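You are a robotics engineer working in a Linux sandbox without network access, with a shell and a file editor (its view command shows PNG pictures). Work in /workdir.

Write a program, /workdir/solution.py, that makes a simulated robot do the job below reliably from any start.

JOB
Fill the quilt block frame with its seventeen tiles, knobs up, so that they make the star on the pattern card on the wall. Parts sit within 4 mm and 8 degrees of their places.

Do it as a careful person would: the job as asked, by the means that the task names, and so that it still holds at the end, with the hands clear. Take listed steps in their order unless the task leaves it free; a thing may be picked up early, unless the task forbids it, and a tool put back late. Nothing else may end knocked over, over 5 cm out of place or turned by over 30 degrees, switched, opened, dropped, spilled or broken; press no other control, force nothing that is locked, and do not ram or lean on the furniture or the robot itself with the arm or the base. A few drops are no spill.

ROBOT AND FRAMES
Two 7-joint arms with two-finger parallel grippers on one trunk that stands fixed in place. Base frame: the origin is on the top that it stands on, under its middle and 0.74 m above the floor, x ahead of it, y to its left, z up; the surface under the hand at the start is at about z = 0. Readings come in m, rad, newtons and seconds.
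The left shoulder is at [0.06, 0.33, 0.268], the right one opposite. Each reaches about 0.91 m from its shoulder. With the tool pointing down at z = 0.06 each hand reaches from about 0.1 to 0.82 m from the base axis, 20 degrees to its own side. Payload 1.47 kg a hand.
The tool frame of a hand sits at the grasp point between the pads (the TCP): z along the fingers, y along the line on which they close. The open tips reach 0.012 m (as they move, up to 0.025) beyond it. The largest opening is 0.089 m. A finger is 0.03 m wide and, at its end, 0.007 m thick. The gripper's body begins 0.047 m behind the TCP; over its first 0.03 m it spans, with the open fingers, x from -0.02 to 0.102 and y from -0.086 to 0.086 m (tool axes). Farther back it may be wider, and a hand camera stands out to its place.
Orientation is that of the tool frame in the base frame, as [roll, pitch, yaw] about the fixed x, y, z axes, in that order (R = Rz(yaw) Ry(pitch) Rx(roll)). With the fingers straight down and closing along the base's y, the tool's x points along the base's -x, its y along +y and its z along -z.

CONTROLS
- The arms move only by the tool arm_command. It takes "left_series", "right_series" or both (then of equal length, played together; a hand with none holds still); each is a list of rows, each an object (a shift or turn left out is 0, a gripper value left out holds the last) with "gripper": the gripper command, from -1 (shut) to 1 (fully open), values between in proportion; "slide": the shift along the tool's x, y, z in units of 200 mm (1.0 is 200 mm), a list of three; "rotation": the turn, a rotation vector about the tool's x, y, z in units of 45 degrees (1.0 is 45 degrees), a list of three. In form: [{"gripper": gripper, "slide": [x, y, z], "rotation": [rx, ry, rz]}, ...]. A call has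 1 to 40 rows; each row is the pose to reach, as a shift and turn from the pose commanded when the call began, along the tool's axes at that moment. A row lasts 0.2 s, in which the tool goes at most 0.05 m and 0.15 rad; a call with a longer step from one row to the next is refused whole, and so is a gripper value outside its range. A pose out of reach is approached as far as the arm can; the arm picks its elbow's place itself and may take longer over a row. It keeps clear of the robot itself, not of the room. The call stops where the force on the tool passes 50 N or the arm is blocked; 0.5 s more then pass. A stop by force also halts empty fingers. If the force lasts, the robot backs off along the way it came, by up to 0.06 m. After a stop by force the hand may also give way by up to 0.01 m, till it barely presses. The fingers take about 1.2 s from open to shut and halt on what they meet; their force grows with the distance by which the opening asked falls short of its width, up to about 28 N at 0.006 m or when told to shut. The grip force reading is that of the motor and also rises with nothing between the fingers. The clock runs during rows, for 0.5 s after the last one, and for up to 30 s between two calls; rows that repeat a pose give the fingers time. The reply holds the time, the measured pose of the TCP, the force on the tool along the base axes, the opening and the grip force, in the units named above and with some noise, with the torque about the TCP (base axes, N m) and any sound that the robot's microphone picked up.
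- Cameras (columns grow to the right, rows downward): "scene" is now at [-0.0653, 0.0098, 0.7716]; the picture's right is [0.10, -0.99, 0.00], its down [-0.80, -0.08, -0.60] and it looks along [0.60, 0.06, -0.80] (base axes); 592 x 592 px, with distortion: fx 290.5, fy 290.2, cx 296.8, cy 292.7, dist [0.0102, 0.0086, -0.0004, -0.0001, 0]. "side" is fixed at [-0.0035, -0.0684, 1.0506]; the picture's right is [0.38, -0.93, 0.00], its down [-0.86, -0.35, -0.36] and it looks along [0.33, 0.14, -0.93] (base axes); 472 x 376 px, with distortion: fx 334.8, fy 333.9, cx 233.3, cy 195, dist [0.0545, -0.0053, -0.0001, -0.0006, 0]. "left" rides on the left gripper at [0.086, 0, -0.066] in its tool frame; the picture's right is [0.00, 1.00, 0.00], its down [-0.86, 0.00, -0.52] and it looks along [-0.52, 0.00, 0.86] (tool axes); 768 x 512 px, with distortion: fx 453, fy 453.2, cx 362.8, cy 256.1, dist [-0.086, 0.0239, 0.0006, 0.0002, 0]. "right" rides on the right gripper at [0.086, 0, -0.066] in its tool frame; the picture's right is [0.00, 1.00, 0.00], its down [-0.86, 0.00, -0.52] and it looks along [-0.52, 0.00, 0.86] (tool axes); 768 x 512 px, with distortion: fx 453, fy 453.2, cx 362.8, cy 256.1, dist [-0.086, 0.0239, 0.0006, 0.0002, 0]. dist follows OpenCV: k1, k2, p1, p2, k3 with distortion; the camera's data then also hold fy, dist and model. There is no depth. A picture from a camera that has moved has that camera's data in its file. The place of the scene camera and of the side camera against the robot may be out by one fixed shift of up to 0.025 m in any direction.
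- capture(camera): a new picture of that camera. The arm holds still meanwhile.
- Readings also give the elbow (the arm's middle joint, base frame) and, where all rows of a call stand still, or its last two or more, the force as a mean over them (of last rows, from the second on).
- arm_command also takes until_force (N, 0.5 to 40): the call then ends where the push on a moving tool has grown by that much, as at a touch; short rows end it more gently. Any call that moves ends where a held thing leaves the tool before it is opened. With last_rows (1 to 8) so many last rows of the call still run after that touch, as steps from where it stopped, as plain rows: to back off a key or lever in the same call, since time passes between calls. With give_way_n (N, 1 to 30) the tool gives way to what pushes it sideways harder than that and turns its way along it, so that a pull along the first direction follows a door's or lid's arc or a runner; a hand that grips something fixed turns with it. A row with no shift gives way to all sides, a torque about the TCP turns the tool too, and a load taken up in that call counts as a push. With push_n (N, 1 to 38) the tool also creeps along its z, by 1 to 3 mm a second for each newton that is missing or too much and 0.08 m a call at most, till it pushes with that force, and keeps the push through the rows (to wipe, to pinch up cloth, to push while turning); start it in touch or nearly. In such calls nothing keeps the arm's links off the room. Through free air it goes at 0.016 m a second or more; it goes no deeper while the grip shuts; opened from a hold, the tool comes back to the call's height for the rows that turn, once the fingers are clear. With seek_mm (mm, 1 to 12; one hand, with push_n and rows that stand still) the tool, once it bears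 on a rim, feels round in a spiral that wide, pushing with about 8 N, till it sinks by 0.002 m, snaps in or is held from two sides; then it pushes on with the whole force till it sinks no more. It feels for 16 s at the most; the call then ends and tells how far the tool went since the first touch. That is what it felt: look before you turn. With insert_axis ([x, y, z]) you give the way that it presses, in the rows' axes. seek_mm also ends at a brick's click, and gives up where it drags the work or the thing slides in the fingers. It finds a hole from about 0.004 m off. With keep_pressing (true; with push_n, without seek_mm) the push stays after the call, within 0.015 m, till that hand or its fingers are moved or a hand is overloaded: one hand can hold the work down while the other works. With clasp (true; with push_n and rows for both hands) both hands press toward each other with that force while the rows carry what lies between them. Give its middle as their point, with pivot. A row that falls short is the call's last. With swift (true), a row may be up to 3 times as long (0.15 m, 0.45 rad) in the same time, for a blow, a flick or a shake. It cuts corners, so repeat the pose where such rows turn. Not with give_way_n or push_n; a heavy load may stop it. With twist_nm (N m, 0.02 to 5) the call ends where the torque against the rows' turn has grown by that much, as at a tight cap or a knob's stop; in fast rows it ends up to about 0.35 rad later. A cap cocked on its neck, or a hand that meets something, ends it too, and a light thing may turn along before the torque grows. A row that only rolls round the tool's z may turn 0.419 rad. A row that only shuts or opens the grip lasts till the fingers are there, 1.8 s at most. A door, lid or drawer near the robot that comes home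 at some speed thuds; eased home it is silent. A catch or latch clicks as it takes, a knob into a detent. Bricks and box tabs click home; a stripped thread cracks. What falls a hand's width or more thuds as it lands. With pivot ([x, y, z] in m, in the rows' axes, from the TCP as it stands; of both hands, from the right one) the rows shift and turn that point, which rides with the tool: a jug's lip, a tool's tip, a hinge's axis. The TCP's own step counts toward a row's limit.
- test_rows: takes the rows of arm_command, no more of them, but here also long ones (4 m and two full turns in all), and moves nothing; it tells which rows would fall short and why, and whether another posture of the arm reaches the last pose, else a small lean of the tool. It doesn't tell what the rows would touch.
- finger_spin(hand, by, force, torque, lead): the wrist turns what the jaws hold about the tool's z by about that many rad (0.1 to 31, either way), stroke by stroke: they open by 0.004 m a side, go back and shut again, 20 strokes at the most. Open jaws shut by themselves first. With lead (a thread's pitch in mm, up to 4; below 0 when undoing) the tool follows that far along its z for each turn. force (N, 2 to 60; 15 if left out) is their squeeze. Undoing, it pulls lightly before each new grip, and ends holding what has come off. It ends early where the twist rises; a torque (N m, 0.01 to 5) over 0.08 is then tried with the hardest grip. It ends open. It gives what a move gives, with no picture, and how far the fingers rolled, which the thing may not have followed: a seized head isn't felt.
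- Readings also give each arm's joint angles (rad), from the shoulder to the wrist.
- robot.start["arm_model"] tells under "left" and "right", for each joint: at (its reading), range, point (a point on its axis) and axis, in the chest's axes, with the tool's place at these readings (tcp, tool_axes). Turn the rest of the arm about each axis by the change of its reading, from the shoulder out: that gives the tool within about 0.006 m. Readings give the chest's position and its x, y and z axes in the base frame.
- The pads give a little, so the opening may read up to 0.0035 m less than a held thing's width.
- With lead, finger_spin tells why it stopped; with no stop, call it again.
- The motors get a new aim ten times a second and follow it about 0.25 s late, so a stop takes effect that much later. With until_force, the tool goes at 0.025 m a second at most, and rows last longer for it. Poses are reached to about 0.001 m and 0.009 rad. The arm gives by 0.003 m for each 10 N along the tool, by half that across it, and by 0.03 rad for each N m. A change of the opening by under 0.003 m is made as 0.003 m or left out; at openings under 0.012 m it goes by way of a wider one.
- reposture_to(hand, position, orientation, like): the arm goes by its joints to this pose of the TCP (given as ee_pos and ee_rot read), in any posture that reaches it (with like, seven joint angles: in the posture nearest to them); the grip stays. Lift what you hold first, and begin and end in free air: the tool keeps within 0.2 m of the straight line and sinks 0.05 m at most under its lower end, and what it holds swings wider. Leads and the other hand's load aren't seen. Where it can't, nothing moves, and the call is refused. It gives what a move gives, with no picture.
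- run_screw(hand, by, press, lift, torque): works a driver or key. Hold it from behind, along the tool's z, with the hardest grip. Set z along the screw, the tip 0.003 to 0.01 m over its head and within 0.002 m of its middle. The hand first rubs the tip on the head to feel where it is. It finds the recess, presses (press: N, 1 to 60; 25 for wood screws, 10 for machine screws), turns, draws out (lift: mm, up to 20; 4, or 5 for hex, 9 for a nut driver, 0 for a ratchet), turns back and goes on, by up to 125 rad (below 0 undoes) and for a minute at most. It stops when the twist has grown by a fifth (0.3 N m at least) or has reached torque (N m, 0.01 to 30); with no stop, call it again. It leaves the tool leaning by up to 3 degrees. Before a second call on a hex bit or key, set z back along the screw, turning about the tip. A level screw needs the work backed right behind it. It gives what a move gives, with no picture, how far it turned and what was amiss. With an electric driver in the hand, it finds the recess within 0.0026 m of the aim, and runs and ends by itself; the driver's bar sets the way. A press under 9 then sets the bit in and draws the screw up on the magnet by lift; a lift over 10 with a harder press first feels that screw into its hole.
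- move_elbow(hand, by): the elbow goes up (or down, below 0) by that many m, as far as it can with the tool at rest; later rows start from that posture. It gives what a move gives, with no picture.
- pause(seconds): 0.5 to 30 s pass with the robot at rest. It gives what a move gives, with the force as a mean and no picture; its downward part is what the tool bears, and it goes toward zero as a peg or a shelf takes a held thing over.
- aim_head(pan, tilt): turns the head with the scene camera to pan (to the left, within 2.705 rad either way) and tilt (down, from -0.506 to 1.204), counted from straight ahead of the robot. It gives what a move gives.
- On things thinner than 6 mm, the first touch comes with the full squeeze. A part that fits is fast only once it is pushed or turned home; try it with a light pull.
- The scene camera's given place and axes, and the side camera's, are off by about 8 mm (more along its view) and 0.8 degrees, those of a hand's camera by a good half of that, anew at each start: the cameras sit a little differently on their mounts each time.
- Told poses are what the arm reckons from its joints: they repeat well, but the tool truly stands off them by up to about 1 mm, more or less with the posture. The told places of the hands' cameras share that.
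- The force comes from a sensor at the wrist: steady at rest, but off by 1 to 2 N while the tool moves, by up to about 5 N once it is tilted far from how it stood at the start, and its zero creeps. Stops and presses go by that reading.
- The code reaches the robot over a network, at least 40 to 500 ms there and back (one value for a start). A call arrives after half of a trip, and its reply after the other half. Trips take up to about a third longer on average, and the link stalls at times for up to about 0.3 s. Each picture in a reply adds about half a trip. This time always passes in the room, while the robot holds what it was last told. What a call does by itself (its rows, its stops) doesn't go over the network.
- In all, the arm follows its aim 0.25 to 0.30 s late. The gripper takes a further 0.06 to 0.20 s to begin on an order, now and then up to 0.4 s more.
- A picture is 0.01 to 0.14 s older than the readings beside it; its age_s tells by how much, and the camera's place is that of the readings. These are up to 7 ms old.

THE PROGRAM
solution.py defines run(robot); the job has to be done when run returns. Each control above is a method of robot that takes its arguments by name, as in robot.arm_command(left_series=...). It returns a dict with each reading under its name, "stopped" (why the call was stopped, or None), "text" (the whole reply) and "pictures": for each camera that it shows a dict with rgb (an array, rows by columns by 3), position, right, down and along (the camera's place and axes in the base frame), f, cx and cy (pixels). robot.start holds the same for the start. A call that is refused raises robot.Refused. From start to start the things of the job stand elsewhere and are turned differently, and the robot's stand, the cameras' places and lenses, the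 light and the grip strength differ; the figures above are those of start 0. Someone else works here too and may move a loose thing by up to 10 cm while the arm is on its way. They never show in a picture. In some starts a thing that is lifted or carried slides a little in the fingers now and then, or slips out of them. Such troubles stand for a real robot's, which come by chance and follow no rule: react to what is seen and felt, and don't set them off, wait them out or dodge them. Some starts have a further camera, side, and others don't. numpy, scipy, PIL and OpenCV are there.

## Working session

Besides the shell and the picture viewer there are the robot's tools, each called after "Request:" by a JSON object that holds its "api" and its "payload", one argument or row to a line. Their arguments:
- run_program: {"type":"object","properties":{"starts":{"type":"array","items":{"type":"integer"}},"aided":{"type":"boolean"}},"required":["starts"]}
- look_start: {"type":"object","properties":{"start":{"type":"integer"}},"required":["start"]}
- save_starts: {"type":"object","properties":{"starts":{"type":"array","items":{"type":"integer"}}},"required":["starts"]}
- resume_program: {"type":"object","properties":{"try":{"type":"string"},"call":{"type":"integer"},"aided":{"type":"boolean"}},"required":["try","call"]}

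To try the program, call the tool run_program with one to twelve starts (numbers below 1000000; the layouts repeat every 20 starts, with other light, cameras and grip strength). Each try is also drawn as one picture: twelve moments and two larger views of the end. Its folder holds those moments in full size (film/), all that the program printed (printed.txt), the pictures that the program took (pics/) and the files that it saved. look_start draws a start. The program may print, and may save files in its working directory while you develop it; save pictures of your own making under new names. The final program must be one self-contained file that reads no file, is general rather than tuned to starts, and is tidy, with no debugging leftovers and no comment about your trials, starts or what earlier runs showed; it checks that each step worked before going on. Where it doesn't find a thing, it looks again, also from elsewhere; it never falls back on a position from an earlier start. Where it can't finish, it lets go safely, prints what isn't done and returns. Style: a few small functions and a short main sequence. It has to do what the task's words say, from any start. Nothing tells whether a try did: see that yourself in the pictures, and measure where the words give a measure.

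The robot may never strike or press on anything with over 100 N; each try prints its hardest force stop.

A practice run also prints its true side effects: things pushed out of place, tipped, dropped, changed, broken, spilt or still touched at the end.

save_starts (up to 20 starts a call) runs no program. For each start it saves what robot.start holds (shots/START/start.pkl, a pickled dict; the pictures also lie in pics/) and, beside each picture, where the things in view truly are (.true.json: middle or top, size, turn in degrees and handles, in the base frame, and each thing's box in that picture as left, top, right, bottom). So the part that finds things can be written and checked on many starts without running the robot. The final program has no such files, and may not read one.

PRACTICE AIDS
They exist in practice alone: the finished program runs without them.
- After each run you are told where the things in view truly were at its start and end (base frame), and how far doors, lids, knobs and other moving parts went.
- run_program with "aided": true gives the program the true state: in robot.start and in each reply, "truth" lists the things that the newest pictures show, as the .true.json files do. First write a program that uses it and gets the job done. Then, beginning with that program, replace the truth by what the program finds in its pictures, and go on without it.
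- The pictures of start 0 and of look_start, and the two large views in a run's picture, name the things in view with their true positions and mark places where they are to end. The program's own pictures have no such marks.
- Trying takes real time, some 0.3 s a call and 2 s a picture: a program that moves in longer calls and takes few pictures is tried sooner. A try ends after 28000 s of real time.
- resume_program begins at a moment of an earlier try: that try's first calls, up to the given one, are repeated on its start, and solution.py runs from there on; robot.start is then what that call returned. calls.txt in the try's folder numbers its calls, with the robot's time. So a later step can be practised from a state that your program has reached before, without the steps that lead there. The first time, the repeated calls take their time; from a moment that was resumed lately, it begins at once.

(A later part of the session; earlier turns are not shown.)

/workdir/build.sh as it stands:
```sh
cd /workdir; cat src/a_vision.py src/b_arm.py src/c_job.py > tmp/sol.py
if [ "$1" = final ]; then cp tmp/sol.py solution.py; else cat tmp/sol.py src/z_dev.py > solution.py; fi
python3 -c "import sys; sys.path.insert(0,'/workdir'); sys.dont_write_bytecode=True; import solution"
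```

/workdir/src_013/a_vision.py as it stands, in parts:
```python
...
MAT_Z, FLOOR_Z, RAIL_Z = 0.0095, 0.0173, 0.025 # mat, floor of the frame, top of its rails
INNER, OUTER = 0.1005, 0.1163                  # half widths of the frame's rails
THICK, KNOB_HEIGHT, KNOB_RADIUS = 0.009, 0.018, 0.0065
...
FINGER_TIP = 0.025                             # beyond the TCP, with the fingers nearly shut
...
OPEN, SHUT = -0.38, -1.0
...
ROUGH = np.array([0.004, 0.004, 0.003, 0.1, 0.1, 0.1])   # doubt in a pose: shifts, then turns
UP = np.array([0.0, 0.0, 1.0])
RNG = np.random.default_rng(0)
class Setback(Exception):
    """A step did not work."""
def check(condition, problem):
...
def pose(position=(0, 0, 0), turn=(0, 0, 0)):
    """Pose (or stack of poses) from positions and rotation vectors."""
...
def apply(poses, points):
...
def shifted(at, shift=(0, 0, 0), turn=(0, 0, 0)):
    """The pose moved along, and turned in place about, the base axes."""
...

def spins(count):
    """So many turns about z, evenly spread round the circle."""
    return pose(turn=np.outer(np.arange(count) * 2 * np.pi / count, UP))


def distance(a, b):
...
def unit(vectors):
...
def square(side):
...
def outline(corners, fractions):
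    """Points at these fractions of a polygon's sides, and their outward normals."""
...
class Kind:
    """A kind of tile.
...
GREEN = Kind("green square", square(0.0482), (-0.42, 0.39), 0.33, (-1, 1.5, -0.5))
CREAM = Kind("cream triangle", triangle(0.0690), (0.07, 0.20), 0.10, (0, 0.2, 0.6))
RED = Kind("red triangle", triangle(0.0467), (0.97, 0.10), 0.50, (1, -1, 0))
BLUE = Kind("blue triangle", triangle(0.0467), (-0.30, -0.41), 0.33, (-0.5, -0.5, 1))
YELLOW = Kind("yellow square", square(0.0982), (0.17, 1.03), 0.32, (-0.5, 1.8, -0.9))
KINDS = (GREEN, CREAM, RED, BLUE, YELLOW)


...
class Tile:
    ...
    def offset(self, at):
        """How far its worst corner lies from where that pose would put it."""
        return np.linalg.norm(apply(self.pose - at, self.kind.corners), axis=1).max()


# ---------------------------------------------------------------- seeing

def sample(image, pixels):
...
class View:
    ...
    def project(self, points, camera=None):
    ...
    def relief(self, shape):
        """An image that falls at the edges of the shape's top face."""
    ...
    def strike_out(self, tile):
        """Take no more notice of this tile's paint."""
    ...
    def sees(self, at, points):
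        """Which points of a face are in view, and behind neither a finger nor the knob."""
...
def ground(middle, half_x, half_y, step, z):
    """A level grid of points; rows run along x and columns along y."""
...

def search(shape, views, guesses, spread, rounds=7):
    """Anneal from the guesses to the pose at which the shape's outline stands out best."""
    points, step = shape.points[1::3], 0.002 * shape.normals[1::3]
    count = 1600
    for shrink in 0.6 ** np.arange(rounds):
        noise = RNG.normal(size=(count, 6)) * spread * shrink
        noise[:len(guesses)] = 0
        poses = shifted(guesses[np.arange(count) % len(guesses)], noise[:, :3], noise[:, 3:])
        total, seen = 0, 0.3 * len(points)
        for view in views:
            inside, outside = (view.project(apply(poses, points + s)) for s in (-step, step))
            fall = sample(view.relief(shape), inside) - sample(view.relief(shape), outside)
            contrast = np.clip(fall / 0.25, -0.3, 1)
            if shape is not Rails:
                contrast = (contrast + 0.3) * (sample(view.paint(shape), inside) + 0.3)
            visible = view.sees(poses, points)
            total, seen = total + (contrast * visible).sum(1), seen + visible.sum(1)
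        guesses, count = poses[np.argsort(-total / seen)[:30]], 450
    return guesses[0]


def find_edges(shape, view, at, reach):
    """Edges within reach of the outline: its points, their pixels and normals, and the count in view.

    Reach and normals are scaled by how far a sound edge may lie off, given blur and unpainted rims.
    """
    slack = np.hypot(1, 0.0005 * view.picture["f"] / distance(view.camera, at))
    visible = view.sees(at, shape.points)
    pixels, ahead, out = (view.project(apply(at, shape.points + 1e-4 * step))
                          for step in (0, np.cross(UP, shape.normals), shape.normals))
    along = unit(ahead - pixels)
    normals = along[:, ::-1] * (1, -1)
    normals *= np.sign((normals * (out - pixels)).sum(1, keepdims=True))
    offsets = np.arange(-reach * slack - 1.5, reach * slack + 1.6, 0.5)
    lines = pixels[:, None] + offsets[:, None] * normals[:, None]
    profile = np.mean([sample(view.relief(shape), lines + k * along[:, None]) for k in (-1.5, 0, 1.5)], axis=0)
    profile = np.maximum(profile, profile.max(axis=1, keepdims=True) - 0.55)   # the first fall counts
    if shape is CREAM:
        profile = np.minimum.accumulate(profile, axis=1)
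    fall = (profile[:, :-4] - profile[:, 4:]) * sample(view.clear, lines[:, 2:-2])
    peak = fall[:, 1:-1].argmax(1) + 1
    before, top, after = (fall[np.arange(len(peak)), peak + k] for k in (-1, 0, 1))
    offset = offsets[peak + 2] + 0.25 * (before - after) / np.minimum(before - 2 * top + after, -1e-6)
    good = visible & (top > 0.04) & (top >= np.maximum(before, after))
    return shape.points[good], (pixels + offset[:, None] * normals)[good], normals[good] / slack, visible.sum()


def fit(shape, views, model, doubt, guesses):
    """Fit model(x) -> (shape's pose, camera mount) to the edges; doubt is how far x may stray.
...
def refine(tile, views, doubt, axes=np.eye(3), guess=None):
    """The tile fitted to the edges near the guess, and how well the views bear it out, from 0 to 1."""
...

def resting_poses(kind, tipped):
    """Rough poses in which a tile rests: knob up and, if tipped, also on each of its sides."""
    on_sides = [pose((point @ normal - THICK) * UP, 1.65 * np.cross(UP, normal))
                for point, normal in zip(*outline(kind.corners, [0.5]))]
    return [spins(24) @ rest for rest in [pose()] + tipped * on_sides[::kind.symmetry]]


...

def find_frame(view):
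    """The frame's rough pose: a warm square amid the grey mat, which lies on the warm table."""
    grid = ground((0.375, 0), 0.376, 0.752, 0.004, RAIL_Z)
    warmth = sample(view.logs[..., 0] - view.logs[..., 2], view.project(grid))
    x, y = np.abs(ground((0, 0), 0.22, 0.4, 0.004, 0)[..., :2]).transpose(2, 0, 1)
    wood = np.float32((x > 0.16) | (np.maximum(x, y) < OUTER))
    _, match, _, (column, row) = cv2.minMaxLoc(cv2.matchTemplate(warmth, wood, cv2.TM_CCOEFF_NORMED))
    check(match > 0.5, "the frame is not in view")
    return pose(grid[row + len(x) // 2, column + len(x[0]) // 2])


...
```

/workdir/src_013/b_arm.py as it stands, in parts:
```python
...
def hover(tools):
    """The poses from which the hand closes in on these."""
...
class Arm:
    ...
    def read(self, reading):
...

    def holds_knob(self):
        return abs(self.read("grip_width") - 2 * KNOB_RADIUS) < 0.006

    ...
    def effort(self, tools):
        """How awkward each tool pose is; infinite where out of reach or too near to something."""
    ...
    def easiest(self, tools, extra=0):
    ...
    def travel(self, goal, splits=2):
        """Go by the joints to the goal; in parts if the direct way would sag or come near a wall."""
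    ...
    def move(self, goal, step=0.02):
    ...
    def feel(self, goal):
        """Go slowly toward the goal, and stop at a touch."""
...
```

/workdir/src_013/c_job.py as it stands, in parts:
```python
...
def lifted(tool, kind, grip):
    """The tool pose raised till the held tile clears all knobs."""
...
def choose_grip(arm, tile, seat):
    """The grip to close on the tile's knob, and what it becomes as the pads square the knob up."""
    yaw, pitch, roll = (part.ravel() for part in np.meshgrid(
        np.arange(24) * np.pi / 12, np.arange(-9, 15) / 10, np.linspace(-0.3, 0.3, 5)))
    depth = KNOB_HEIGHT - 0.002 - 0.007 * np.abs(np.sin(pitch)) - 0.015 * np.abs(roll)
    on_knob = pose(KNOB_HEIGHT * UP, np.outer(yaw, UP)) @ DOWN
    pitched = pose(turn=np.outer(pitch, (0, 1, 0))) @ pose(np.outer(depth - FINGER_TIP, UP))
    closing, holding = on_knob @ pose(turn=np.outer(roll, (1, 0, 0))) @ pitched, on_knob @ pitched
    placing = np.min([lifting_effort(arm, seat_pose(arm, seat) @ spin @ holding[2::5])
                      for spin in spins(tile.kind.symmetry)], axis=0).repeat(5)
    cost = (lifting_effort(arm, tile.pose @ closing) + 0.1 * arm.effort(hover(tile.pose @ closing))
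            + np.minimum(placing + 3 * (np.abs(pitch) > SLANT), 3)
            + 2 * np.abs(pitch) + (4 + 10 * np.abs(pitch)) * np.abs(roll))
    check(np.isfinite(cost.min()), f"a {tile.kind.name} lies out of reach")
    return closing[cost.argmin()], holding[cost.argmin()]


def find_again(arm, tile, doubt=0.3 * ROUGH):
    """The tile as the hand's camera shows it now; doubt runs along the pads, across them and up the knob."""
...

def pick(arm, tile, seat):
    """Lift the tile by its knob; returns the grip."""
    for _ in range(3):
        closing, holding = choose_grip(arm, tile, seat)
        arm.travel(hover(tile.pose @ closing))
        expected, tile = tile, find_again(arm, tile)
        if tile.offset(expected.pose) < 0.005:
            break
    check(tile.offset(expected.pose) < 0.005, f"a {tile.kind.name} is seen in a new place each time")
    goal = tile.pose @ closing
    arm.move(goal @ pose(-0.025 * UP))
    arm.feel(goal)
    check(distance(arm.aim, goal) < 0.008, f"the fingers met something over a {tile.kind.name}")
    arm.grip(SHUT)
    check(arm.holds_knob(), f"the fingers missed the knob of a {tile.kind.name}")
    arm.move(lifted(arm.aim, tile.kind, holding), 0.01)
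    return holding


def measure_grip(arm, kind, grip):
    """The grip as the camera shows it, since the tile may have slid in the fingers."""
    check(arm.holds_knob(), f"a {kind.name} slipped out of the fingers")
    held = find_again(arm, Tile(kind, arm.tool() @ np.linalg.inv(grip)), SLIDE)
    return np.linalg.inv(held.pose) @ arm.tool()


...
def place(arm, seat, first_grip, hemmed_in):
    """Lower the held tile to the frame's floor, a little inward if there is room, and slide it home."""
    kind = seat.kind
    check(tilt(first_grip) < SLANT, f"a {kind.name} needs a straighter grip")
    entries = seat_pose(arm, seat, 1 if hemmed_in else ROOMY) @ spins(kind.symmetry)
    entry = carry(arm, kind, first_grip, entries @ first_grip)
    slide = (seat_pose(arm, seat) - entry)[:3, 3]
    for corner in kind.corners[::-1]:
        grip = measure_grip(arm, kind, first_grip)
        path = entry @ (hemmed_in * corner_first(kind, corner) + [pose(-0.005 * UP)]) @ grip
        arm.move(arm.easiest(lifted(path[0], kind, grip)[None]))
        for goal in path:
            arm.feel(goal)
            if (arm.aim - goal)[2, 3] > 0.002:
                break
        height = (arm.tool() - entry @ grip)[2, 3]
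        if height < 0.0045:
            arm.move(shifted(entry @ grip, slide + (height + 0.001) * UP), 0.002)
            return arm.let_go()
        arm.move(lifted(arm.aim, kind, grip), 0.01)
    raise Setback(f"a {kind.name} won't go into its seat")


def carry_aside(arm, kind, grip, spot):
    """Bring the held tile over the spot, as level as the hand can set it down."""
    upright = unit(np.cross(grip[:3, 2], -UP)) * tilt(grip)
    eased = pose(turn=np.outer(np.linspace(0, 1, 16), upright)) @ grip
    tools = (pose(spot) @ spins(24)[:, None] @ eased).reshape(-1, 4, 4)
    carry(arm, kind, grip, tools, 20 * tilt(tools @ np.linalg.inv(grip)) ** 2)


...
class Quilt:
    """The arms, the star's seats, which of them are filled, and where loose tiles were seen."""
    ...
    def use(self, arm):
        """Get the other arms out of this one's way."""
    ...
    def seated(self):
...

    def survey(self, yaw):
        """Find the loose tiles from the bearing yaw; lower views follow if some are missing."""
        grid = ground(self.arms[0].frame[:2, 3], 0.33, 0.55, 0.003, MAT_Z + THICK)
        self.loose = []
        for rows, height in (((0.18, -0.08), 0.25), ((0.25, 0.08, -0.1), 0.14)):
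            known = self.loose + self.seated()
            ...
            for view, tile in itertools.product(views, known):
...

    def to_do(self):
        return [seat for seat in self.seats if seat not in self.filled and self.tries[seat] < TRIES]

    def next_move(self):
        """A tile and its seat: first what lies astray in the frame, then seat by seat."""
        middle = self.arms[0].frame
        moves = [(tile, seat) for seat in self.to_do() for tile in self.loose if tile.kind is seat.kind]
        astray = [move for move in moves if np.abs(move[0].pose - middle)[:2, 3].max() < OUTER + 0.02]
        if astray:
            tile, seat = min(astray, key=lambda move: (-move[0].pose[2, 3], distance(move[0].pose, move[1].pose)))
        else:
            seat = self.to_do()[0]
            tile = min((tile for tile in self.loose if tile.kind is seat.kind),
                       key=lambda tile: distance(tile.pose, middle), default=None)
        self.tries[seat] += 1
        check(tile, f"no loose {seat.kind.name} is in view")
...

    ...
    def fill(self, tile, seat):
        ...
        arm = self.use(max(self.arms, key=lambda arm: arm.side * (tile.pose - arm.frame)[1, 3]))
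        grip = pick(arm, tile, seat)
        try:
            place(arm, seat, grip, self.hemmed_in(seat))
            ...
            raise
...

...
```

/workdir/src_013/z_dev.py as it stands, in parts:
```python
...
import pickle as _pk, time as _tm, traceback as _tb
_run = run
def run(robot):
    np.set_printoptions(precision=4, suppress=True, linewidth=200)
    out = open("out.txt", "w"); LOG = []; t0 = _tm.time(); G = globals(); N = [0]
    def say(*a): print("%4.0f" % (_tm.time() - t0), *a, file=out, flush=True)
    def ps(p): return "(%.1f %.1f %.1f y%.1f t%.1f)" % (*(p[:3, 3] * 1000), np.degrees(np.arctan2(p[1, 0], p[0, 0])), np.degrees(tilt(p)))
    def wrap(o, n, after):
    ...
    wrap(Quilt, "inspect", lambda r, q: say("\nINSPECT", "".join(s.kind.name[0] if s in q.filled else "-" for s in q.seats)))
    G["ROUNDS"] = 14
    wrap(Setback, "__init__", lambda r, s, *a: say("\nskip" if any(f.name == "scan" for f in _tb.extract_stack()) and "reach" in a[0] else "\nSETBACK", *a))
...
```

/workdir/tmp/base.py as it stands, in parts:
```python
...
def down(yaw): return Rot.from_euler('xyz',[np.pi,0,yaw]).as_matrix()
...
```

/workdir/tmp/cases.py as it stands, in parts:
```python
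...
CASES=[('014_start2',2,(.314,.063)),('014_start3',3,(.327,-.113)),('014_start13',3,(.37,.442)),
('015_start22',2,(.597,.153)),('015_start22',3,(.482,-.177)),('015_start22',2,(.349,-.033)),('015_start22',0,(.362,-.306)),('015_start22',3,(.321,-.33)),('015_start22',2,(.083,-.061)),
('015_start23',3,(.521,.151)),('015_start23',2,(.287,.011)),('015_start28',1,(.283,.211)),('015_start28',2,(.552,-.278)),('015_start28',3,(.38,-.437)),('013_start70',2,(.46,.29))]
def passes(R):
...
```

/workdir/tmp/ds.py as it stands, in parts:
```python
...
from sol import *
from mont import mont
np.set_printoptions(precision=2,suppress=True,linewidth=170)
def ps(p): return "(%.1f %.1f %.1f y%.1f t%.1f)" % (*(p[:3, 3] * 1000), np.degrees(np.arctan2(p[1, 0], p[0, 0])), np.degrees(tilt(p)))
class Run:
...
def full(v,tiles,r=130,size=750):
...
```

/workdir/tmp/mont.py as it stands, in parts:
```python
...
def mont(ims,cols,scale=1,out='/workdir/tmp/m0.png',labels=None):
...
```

```bash
cd /workdir && python3 - <<'E'
def sub(p,a,b):
    s=open(p).read(); assert s.count(a)==1,(p,a,s.count(a)); open(p,'w').write(s.replace(a,b))
def between(p,a,b,new):
    s=open(p).read(); i=s.index(a); j=s.index(b,i); open(p,'w').write(s[:i]+new+s[j:])
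A,B,C='src/a_vision.py','src/b_arm.py','src/c_job.py'
sub(A,'KINDS = (GREEN, CREAM, RED, BLUE, YELLOW)\n','BARE = Kind("unpainted back", square(0.046), (0.17, 0.31), 0.13, None)\n')
between(A,'def search(','def find_edges(','''def face_edges(shape, view, poses):
    """For each pose and point of the top face's outline: how plain the edge is, and its weight."""
    points, step = shape.points[1::3], 0.002 * shape.normals[1::3]
    inside, outside = (view.project(apply(poses, points + s)) for s in (-step, step))
    fall = sample(view.relief(shape), inside) - sample(view.relief(shape), outside)
    contrast = np.clip(fall / 0.25, -0.3, 1)
    if shape is not Rails:
        contrast = (contrast + 0.3) * (sample(view.paint(shape), inside) + 0.3)
    return contrast, view.sees(poses, points)


def silhouette(kind, view, poses):
    """The same for the silhouette of a tile that shows its unpainted back and sides."""
    points, normals = kind.points[1::3], kind.normals[1::3]
    rays = unit(apply(np.linalg.inv(poses), [view.camera[:3, 3]]) - points)
    at_back = (rays * normals).sum(-1, keepdims=True) * rays[..., 2:] > 0
    rim = points - THICK * UP * at_back

    def change(step):
        here, there = (sample(view.logs, view.project(apply(poses, rim + s))) for s in (step, -step))
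        return np.linalg.norm(here - there, axis=-1)

    across = change(0.001 * (normals + np.where(at_back, -UP, UP)))
    along = change(0.0014 * np.cross(UP, normals))
    body = view.project(apply(poses, 0.85 * points - 0.7 * THICK * UP))
    bare = np.maximum(sample(view.paint(BARE), body), (rays[..., 2] > 0) & ~at_back[..., 0])
    contrast = (across - along) / (across + along + 0.05) * (0.3 + 0.7 * bare)
    return contrast, sample(view.clear, body) * np.abs(rays[..., 2])


def standout(shape, views, poses, cue):
    contrast, weight = np.concatenate([cue(shape, view, poses) for view in views], axis=-1)
    return (contrast * weight).sum(-1) / (weight.sum(-1) + 0.1 * len(shape.points))


def search(shape, views, guesses, spread, cue=face_edges):
    """Anneal from the guesses to the pose at which the shape stands out best."""
    count = 1600
    for shrink in 0.6 ** np.arange(7):
        noise = RNG.normal(size=(count, 6)) * spread * shrink
        noise[:len(guesses)] = 0
        poses = shifted(guesses[np.arange(count) % len(guesses)], noise[:, :3], noise[:, 3:])
        guesses, count = poses[np.argsort(-standout(shape, views, poses, cue))[:30]], 450
    return guesses[0]


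''')
between(A,'def resting_poses(','def find_frame(','''def tipped_poses(kind, onto_knob=False):
    """Yield rough poses of a tile on each of its sides, on edge or fallen over onto its knob."""
    for point, normal in list(zip(*outline(kind.corners, [0.5])))[::kind.symmetry]:
        lean = np.arctan2(KNOB_HEIGHT, KNOB_RADIUS - point @ normal) if onto_knob else 1.65
        yield spins(24) @ pose((point @ normal * np.sin(lean) - THICK) * UP, lean * np.cross(UP, normal))


def painted_spots(kind, views, grid):
    """Yield the spots of the grid that show a patch of this kind's colour, the plainest first."""
    pixels = [view.project(grid) for view in views]
    cover = sum(sample(view.clear, at) for view, at in zip(views, pixels))
    too_wide = np.ones((int(kind.radius / 0.0015),) * 2)
    fresh = grid[..., 0] > 0.09   # ahead of the robot's own feet
    for _ in range(14):
        paint = [cv2.blur(sample(view.paint(kind), at), (5, 5)) for view, at in zip(views, pixels)]
        blobs = sum(paint) / np.maximum(cover, 1) if kind in (CREAM, BARE) else np.max(paint, axis=0)
        blobs = cv2.GaussianBlur(blobs, (0, 0), kind.radius / 0.012)
        blobs = cv2.morphologyEx(blobs, cv2.MORPH_TOPHAT, too_wide) * fresh
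        if blobs.max() > 0.15:
            spot = grid.reshape(-1, 3)[blobs.argmax()]
            fresh &= np.linalg.norm(grid - spot, axis=2) > 0.5 * kind.radius
            yield spot


def find_tiles(kind, views, grid):
    """Yield the tiles of this kind whose paint shows over the grid, those with the knob up first."""
    for rests in ([spins(24)], list(tipped_poses(kind))):
        for spot in painted_spots(kind, views, grid):
            patch = spot + kind.points / 2
            near = sorted(views, key=lambda view: -sample(view.paint(kind), view.project(patch)).sum())[:3]
            guesses = [Tile(kind, search(kind, near, pose(spot) @ rest, 2 * ROUGH)) for rest in rests]
            tile, support = max((refine(guess, near, ROUGH) for guess in guesses), key=lambda fit: fit[1])
            if support > 0.7:
                for view in views:
                    view.strike_out(tile)
                yield tile


def find_overturned(kind, views, grid):
    """The plainest tile of this kind's shape that lies with its paint down, in a list, if any."""
    poses = []
    for spot in painted_spots(BARE, views, grid + THICK * UP):
        near = sorted(views, key=lambda view: distance(view.camera, pose(spot))
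                      - sample(view.clear, view.project(spot + kind.points)).mean())[:6]
        for rest in tipped_poses(kind, onto_knob=True):
            at = search(kind, near, pose(spot - THICK * UP) @ rest, 2 * ROUGH, silhouette)
            poses.append((standout(kind, near, at, silhouette), at))
    return [Tile(kind, at) for score, at in sorted(poses, key=lambda fit: -fit[0])[:1] if score > 0.55]


''')
between(C,'def pick(','def measure_grip(','''def lift(arm, tile, closing, holding):
    """From above, close in on the tile with the given grip and raise it."""
    goal = tile.pose @ closing
    arm.move(goal @ pose(-0.025 * UP))
    arm.feel(goal)
    check(distance(arm.aim, goal) < 0.008, f"the fingers met something over a {tile.kind.name}")
    arm.grip(SHUT)
    check(arm.holds_tile(), f"the fingers missed a {tile.kind.name}")
    arm.move(lifted(arm.aim, tile.kind, holding), 0.01)


def pick(arm, tile, seat):
    """Lift the tile by its knob; returns the grip."""
    for _ in range(3):
        closing, holding = choose_grip(arm, tile, seat)
        arm.travel(hover(tile.pose @ closing))
        expected, tile = tile, find_again(arm, tile)
        if tile.offset(expected.pose) < 0.005:
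            lift(arm, tile, closing, holding)
            return holding
    raise Setback(f"a {tile.kind.name} is seen in a new place each time")


def pick_by_faces(arm, tile):
    """Lift a tipped tile by the part that stands up beyond its knob; returns the grip."""
    x, y, _ = tile.kind.points[np.linalg.norm(tile.kind.points, axis=1) > 0.019].T
    bearing, side, roll = (part.ravel() for part in np.meshgrid(np.arctan2(y, x), (-1, 1), (-0.25, 0, 0.25)))
    grips = (turned(bearing) @ pose((0.011, 0, -THICK / 2), (0, -np.pi / 2, 0)) @ turned(side * np.pi / 2)
             @ turned(roll, (1, 0, 0)) @ pose(-FINGER_TIP * UP))
    goal = arm.easiest(tile.pose @ grips, arm.effort(hover(tile.pose @ grips)) + 6 * np.abs(roll))
    grip = np.linalg.inv(tile.pose) @ goal
    arm.travel(hover(goal))
    lift(arm, tile, grip, grip)
    return grip


''')
sub(A,'''def spins(count):
    """So many turns about z, evenly spread round the circle."""
    return pose(turn=np.outer(np.arange(count) * 2 * np.pi / count, UP))
''','''def turned(angles, axis=UP):
    return pose(turn=np.outer(angles, axis))


def spins(count):
    """So many turns about z, evenly spread round the circle."""
    return turned(np.arange(count) * 2 * np.pi / count)
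''')
sub(A,'''        return np.linalg.norm(apply(self.pose - at, self.kind.corners), axis=1).max()
''','''        return np.linalg.norm(apply(self.pose - at, self.kind.corners), axis=1).max()

    def is_tipped(self):
        return self.pose[2, 2] < 0.3
''')
sub(C,'pose(turn=np.outer(pitch, (0, 1, 0)))','turned(pitch, (0, 1, 0))')
sub(C,'pose(turn=np.outer(roll, (1, 0, 0)))','turned(roll, (1, 0, 0))')
sub(C,'pose(turn=np.outer(np.linspace(0, 1, 16), upright))','turned(np.linspace(0, 1, 16), upright)')
sub(C,'''        grip = pick(arm, tile, seat)
''','''        grip = pick_by_faces(arm, tile) if tile.is_tipped() else pick(arm, tile, seat)
''')
sub(C,'''        arm.move(lifted(arm.aim, kind, grip), 0.01)
    raise''','''        arm.move(lifted(arm.aim, kind, grip), 0.01)
        hemmed_in = True
    raise''')
between(C,'    def next_move(','        self.tries[seat] += 1','''    def next_move(self):
        """A tile and its seat: first what is tipped or lies astray in the frame, then seat by seat."""
        middle = self.arms[0].frame
        astray = [(tile, seat) for seat in self.to_do() for tile in self.loose if tile.kind is seat.kind
                  and (tile.is_tipped() or np.abs(tile.pose - middle)[:2, 3].max() < OUTER + 0.02)]
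        if astray:
            tile, seat = min(astray, key=lambda move: (-move[0].pose[2, 3], distance(move[0].pose, move[1].pose)))
        else:
            seat = self.to_do()[0]
            tile = min((tile for tile in self.loose if tile.kind is seat.kind), default=None,
                       key=lambda tile: distance(tile.pose, middle) - 10 * tile.pose[2, 3])
''')
between(C,'    def survey(','    def to_do(','''    def unseen(self):
        """How many tiles of each kind are neither in their seats nor found."""
        return Counter(seat.kind for seat in self.seats) - Counter(tile.kind for tile in self.loose + self.filled)

    def survey(self, yaw):
        """Find the loose tiles from the bearing yaw; if some are missing, look from lower down."""
        grid = ground(self.arms[0].frame[:2, 3], 0.33, 0.55, 0.003, MAT_Z + THICK)
        self.loose, all_views = [], []
        for rows, height in (((0.18, -0.08), 0.25), ((0.25, 0.08, -0.1), 0.14)):
            views = [view for arm in self.arms if self.unseen() for view in self.use(arm).scan(rows, height, yaw)]
            for view, tile in itertools.product(views, self.loose + self.seated()):
                view.strike_out(tile)
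            for kind, count in self.unseen().items():
                self.loose += itertools.islice(find_tiles(kind, views, grid), count)
            all_views += views
        for kind in self.unseen():
            self.loose += find_overturned(kind, all_views, grid)

''')
for p in (B,C):
    s=open(p).read(); open(p,'w').write(s.replace('holds_knob','holds_tile'))
sub(B,'abs(self.read("grip_width") - 2 * KNOB_RADIUS) < 0.006','THICK - 0.004 < self.read("grip_width") < 2 * KNOB_RADIUS + 0.006')
sub('src/z_dev.py','_run = run\n','_run = run\nKINDS = (GREEN, CREAM, RED, BLUE, YELLOW)\n')
sub('src/z_dev.py','    G["ROUNDS"]','    wrap(G, "pick_by_faces", lambda r, arm, tile: say("FACES", arm.name, tile.kind.name, ps(tile.pose), "grip", ps(r)))\n    wrap(G, "find_overturned", lambda r, k, *a: say("OVERTURNED", k.name, *[ps(t.pose) for t in r]))\n    G["ROUNDS"]')
sub('tmp/ds.py','from mont import mont\n','from mont import mont\nKINDS = (GREEN, CREAM, RED, BLUE, YELLOW)\n')
E
sh build.sh; cd tmp; cat > y4.py <<'E'
from cases import *
import sol, multiprocessing as mp; cv2.setNumThreads(1)
def one(r):
    R=Run(r); P=passes(R); q=Quilt(None); t=time.time()
    class A:
        frame=R.L[P[0][0]]['frame']; it=iter(P)
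        def scan(s,*a): return [R.view(n) for n in next(s.it)]
    q.arms=[A()]
    def places(x,y,yaw): return list(spins(4)@pose((x,y,.0013),yaw*UP))
    q.seats=[Tile(k,a) for k,p in((GREEN,(.075,.075,0)),(CREAM,(.25/3,0,0)),(BLUE,(.2/3,.1/3,-np.pi/4)),(RED,(.2/3,-.1/3,np.pi/4))) for a in places(*p)]+[Tile(YELLOW,pose())]
    q.filled=q.seats[:13] if '013' in r else [q.seats[i] for i in (0,1,5)]
    q.survey(0); ims=[]; V=[R.view(n) for p in P for n in p]
    for T in q.loose:
        if T.is_tipped():
            c=T.pose[:3,3]; N=sorted(V,key=lambda v:-sample(v.clear,v.project(c+T.kind.points)).mean()+np.linalg.norm(v.camera[:3,3]-c))
            ims+=[full(v,[T],int(.05*453/np.linalg.norm(v.camera[:3,3]-c)),230) for v in N[:2]]
    print(r,len(q.loose)+len(q.filled),{k.name:n for k,n in q.unseen().items()},[T.kind.name[0]+ps(T.pose) for T in q.loose if T.is_tipped()],int(time.time()-t),flush=True)
    return ims
if __name__=='__main__':
    with mp.Pool(2) as p: mont(sum(p.map(one,sorted({c[0] for c in CASES}),1),[]),8,1)
E
export OMP_NUM_THREADS=1 OPENBLAS_NUM_THREADS=1; python3 y4.py
```

```text
013_start70 17 {} ['r(464.2 303.4 31.7 y81.0 t61.6)'] 11
014_start2 17 {} ['r(312.4 114.4 8.1 y6.9 t65.5)'] 4
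014_start3 17 {} [] 3
014_start13 17 {} ['b(378.1 432.6 25.0 y119.9 t57.4)', 'r(377.8 431.6 25.1 y117.8 t58.8)'] 21
015_start23 17 {} ['r(276.7 21.9 13.0 y163.5 t74.7)'] 4
015_start28 17 {} ['c(262.3 196.2 25.0 y-1.2 t73.7)'] 4
015_start22 17 {} ['r(592.4 137.1 19.2 y169.4 t74.0)', 'b(486.2 -172.9 13.8 y137.5 t62.0)', 'b(321.3 -318.8 22.9 y-109.1 t61.3)', 'r(321.1 -318.4 22.4 y-105.7 t57.8)'] 19
```

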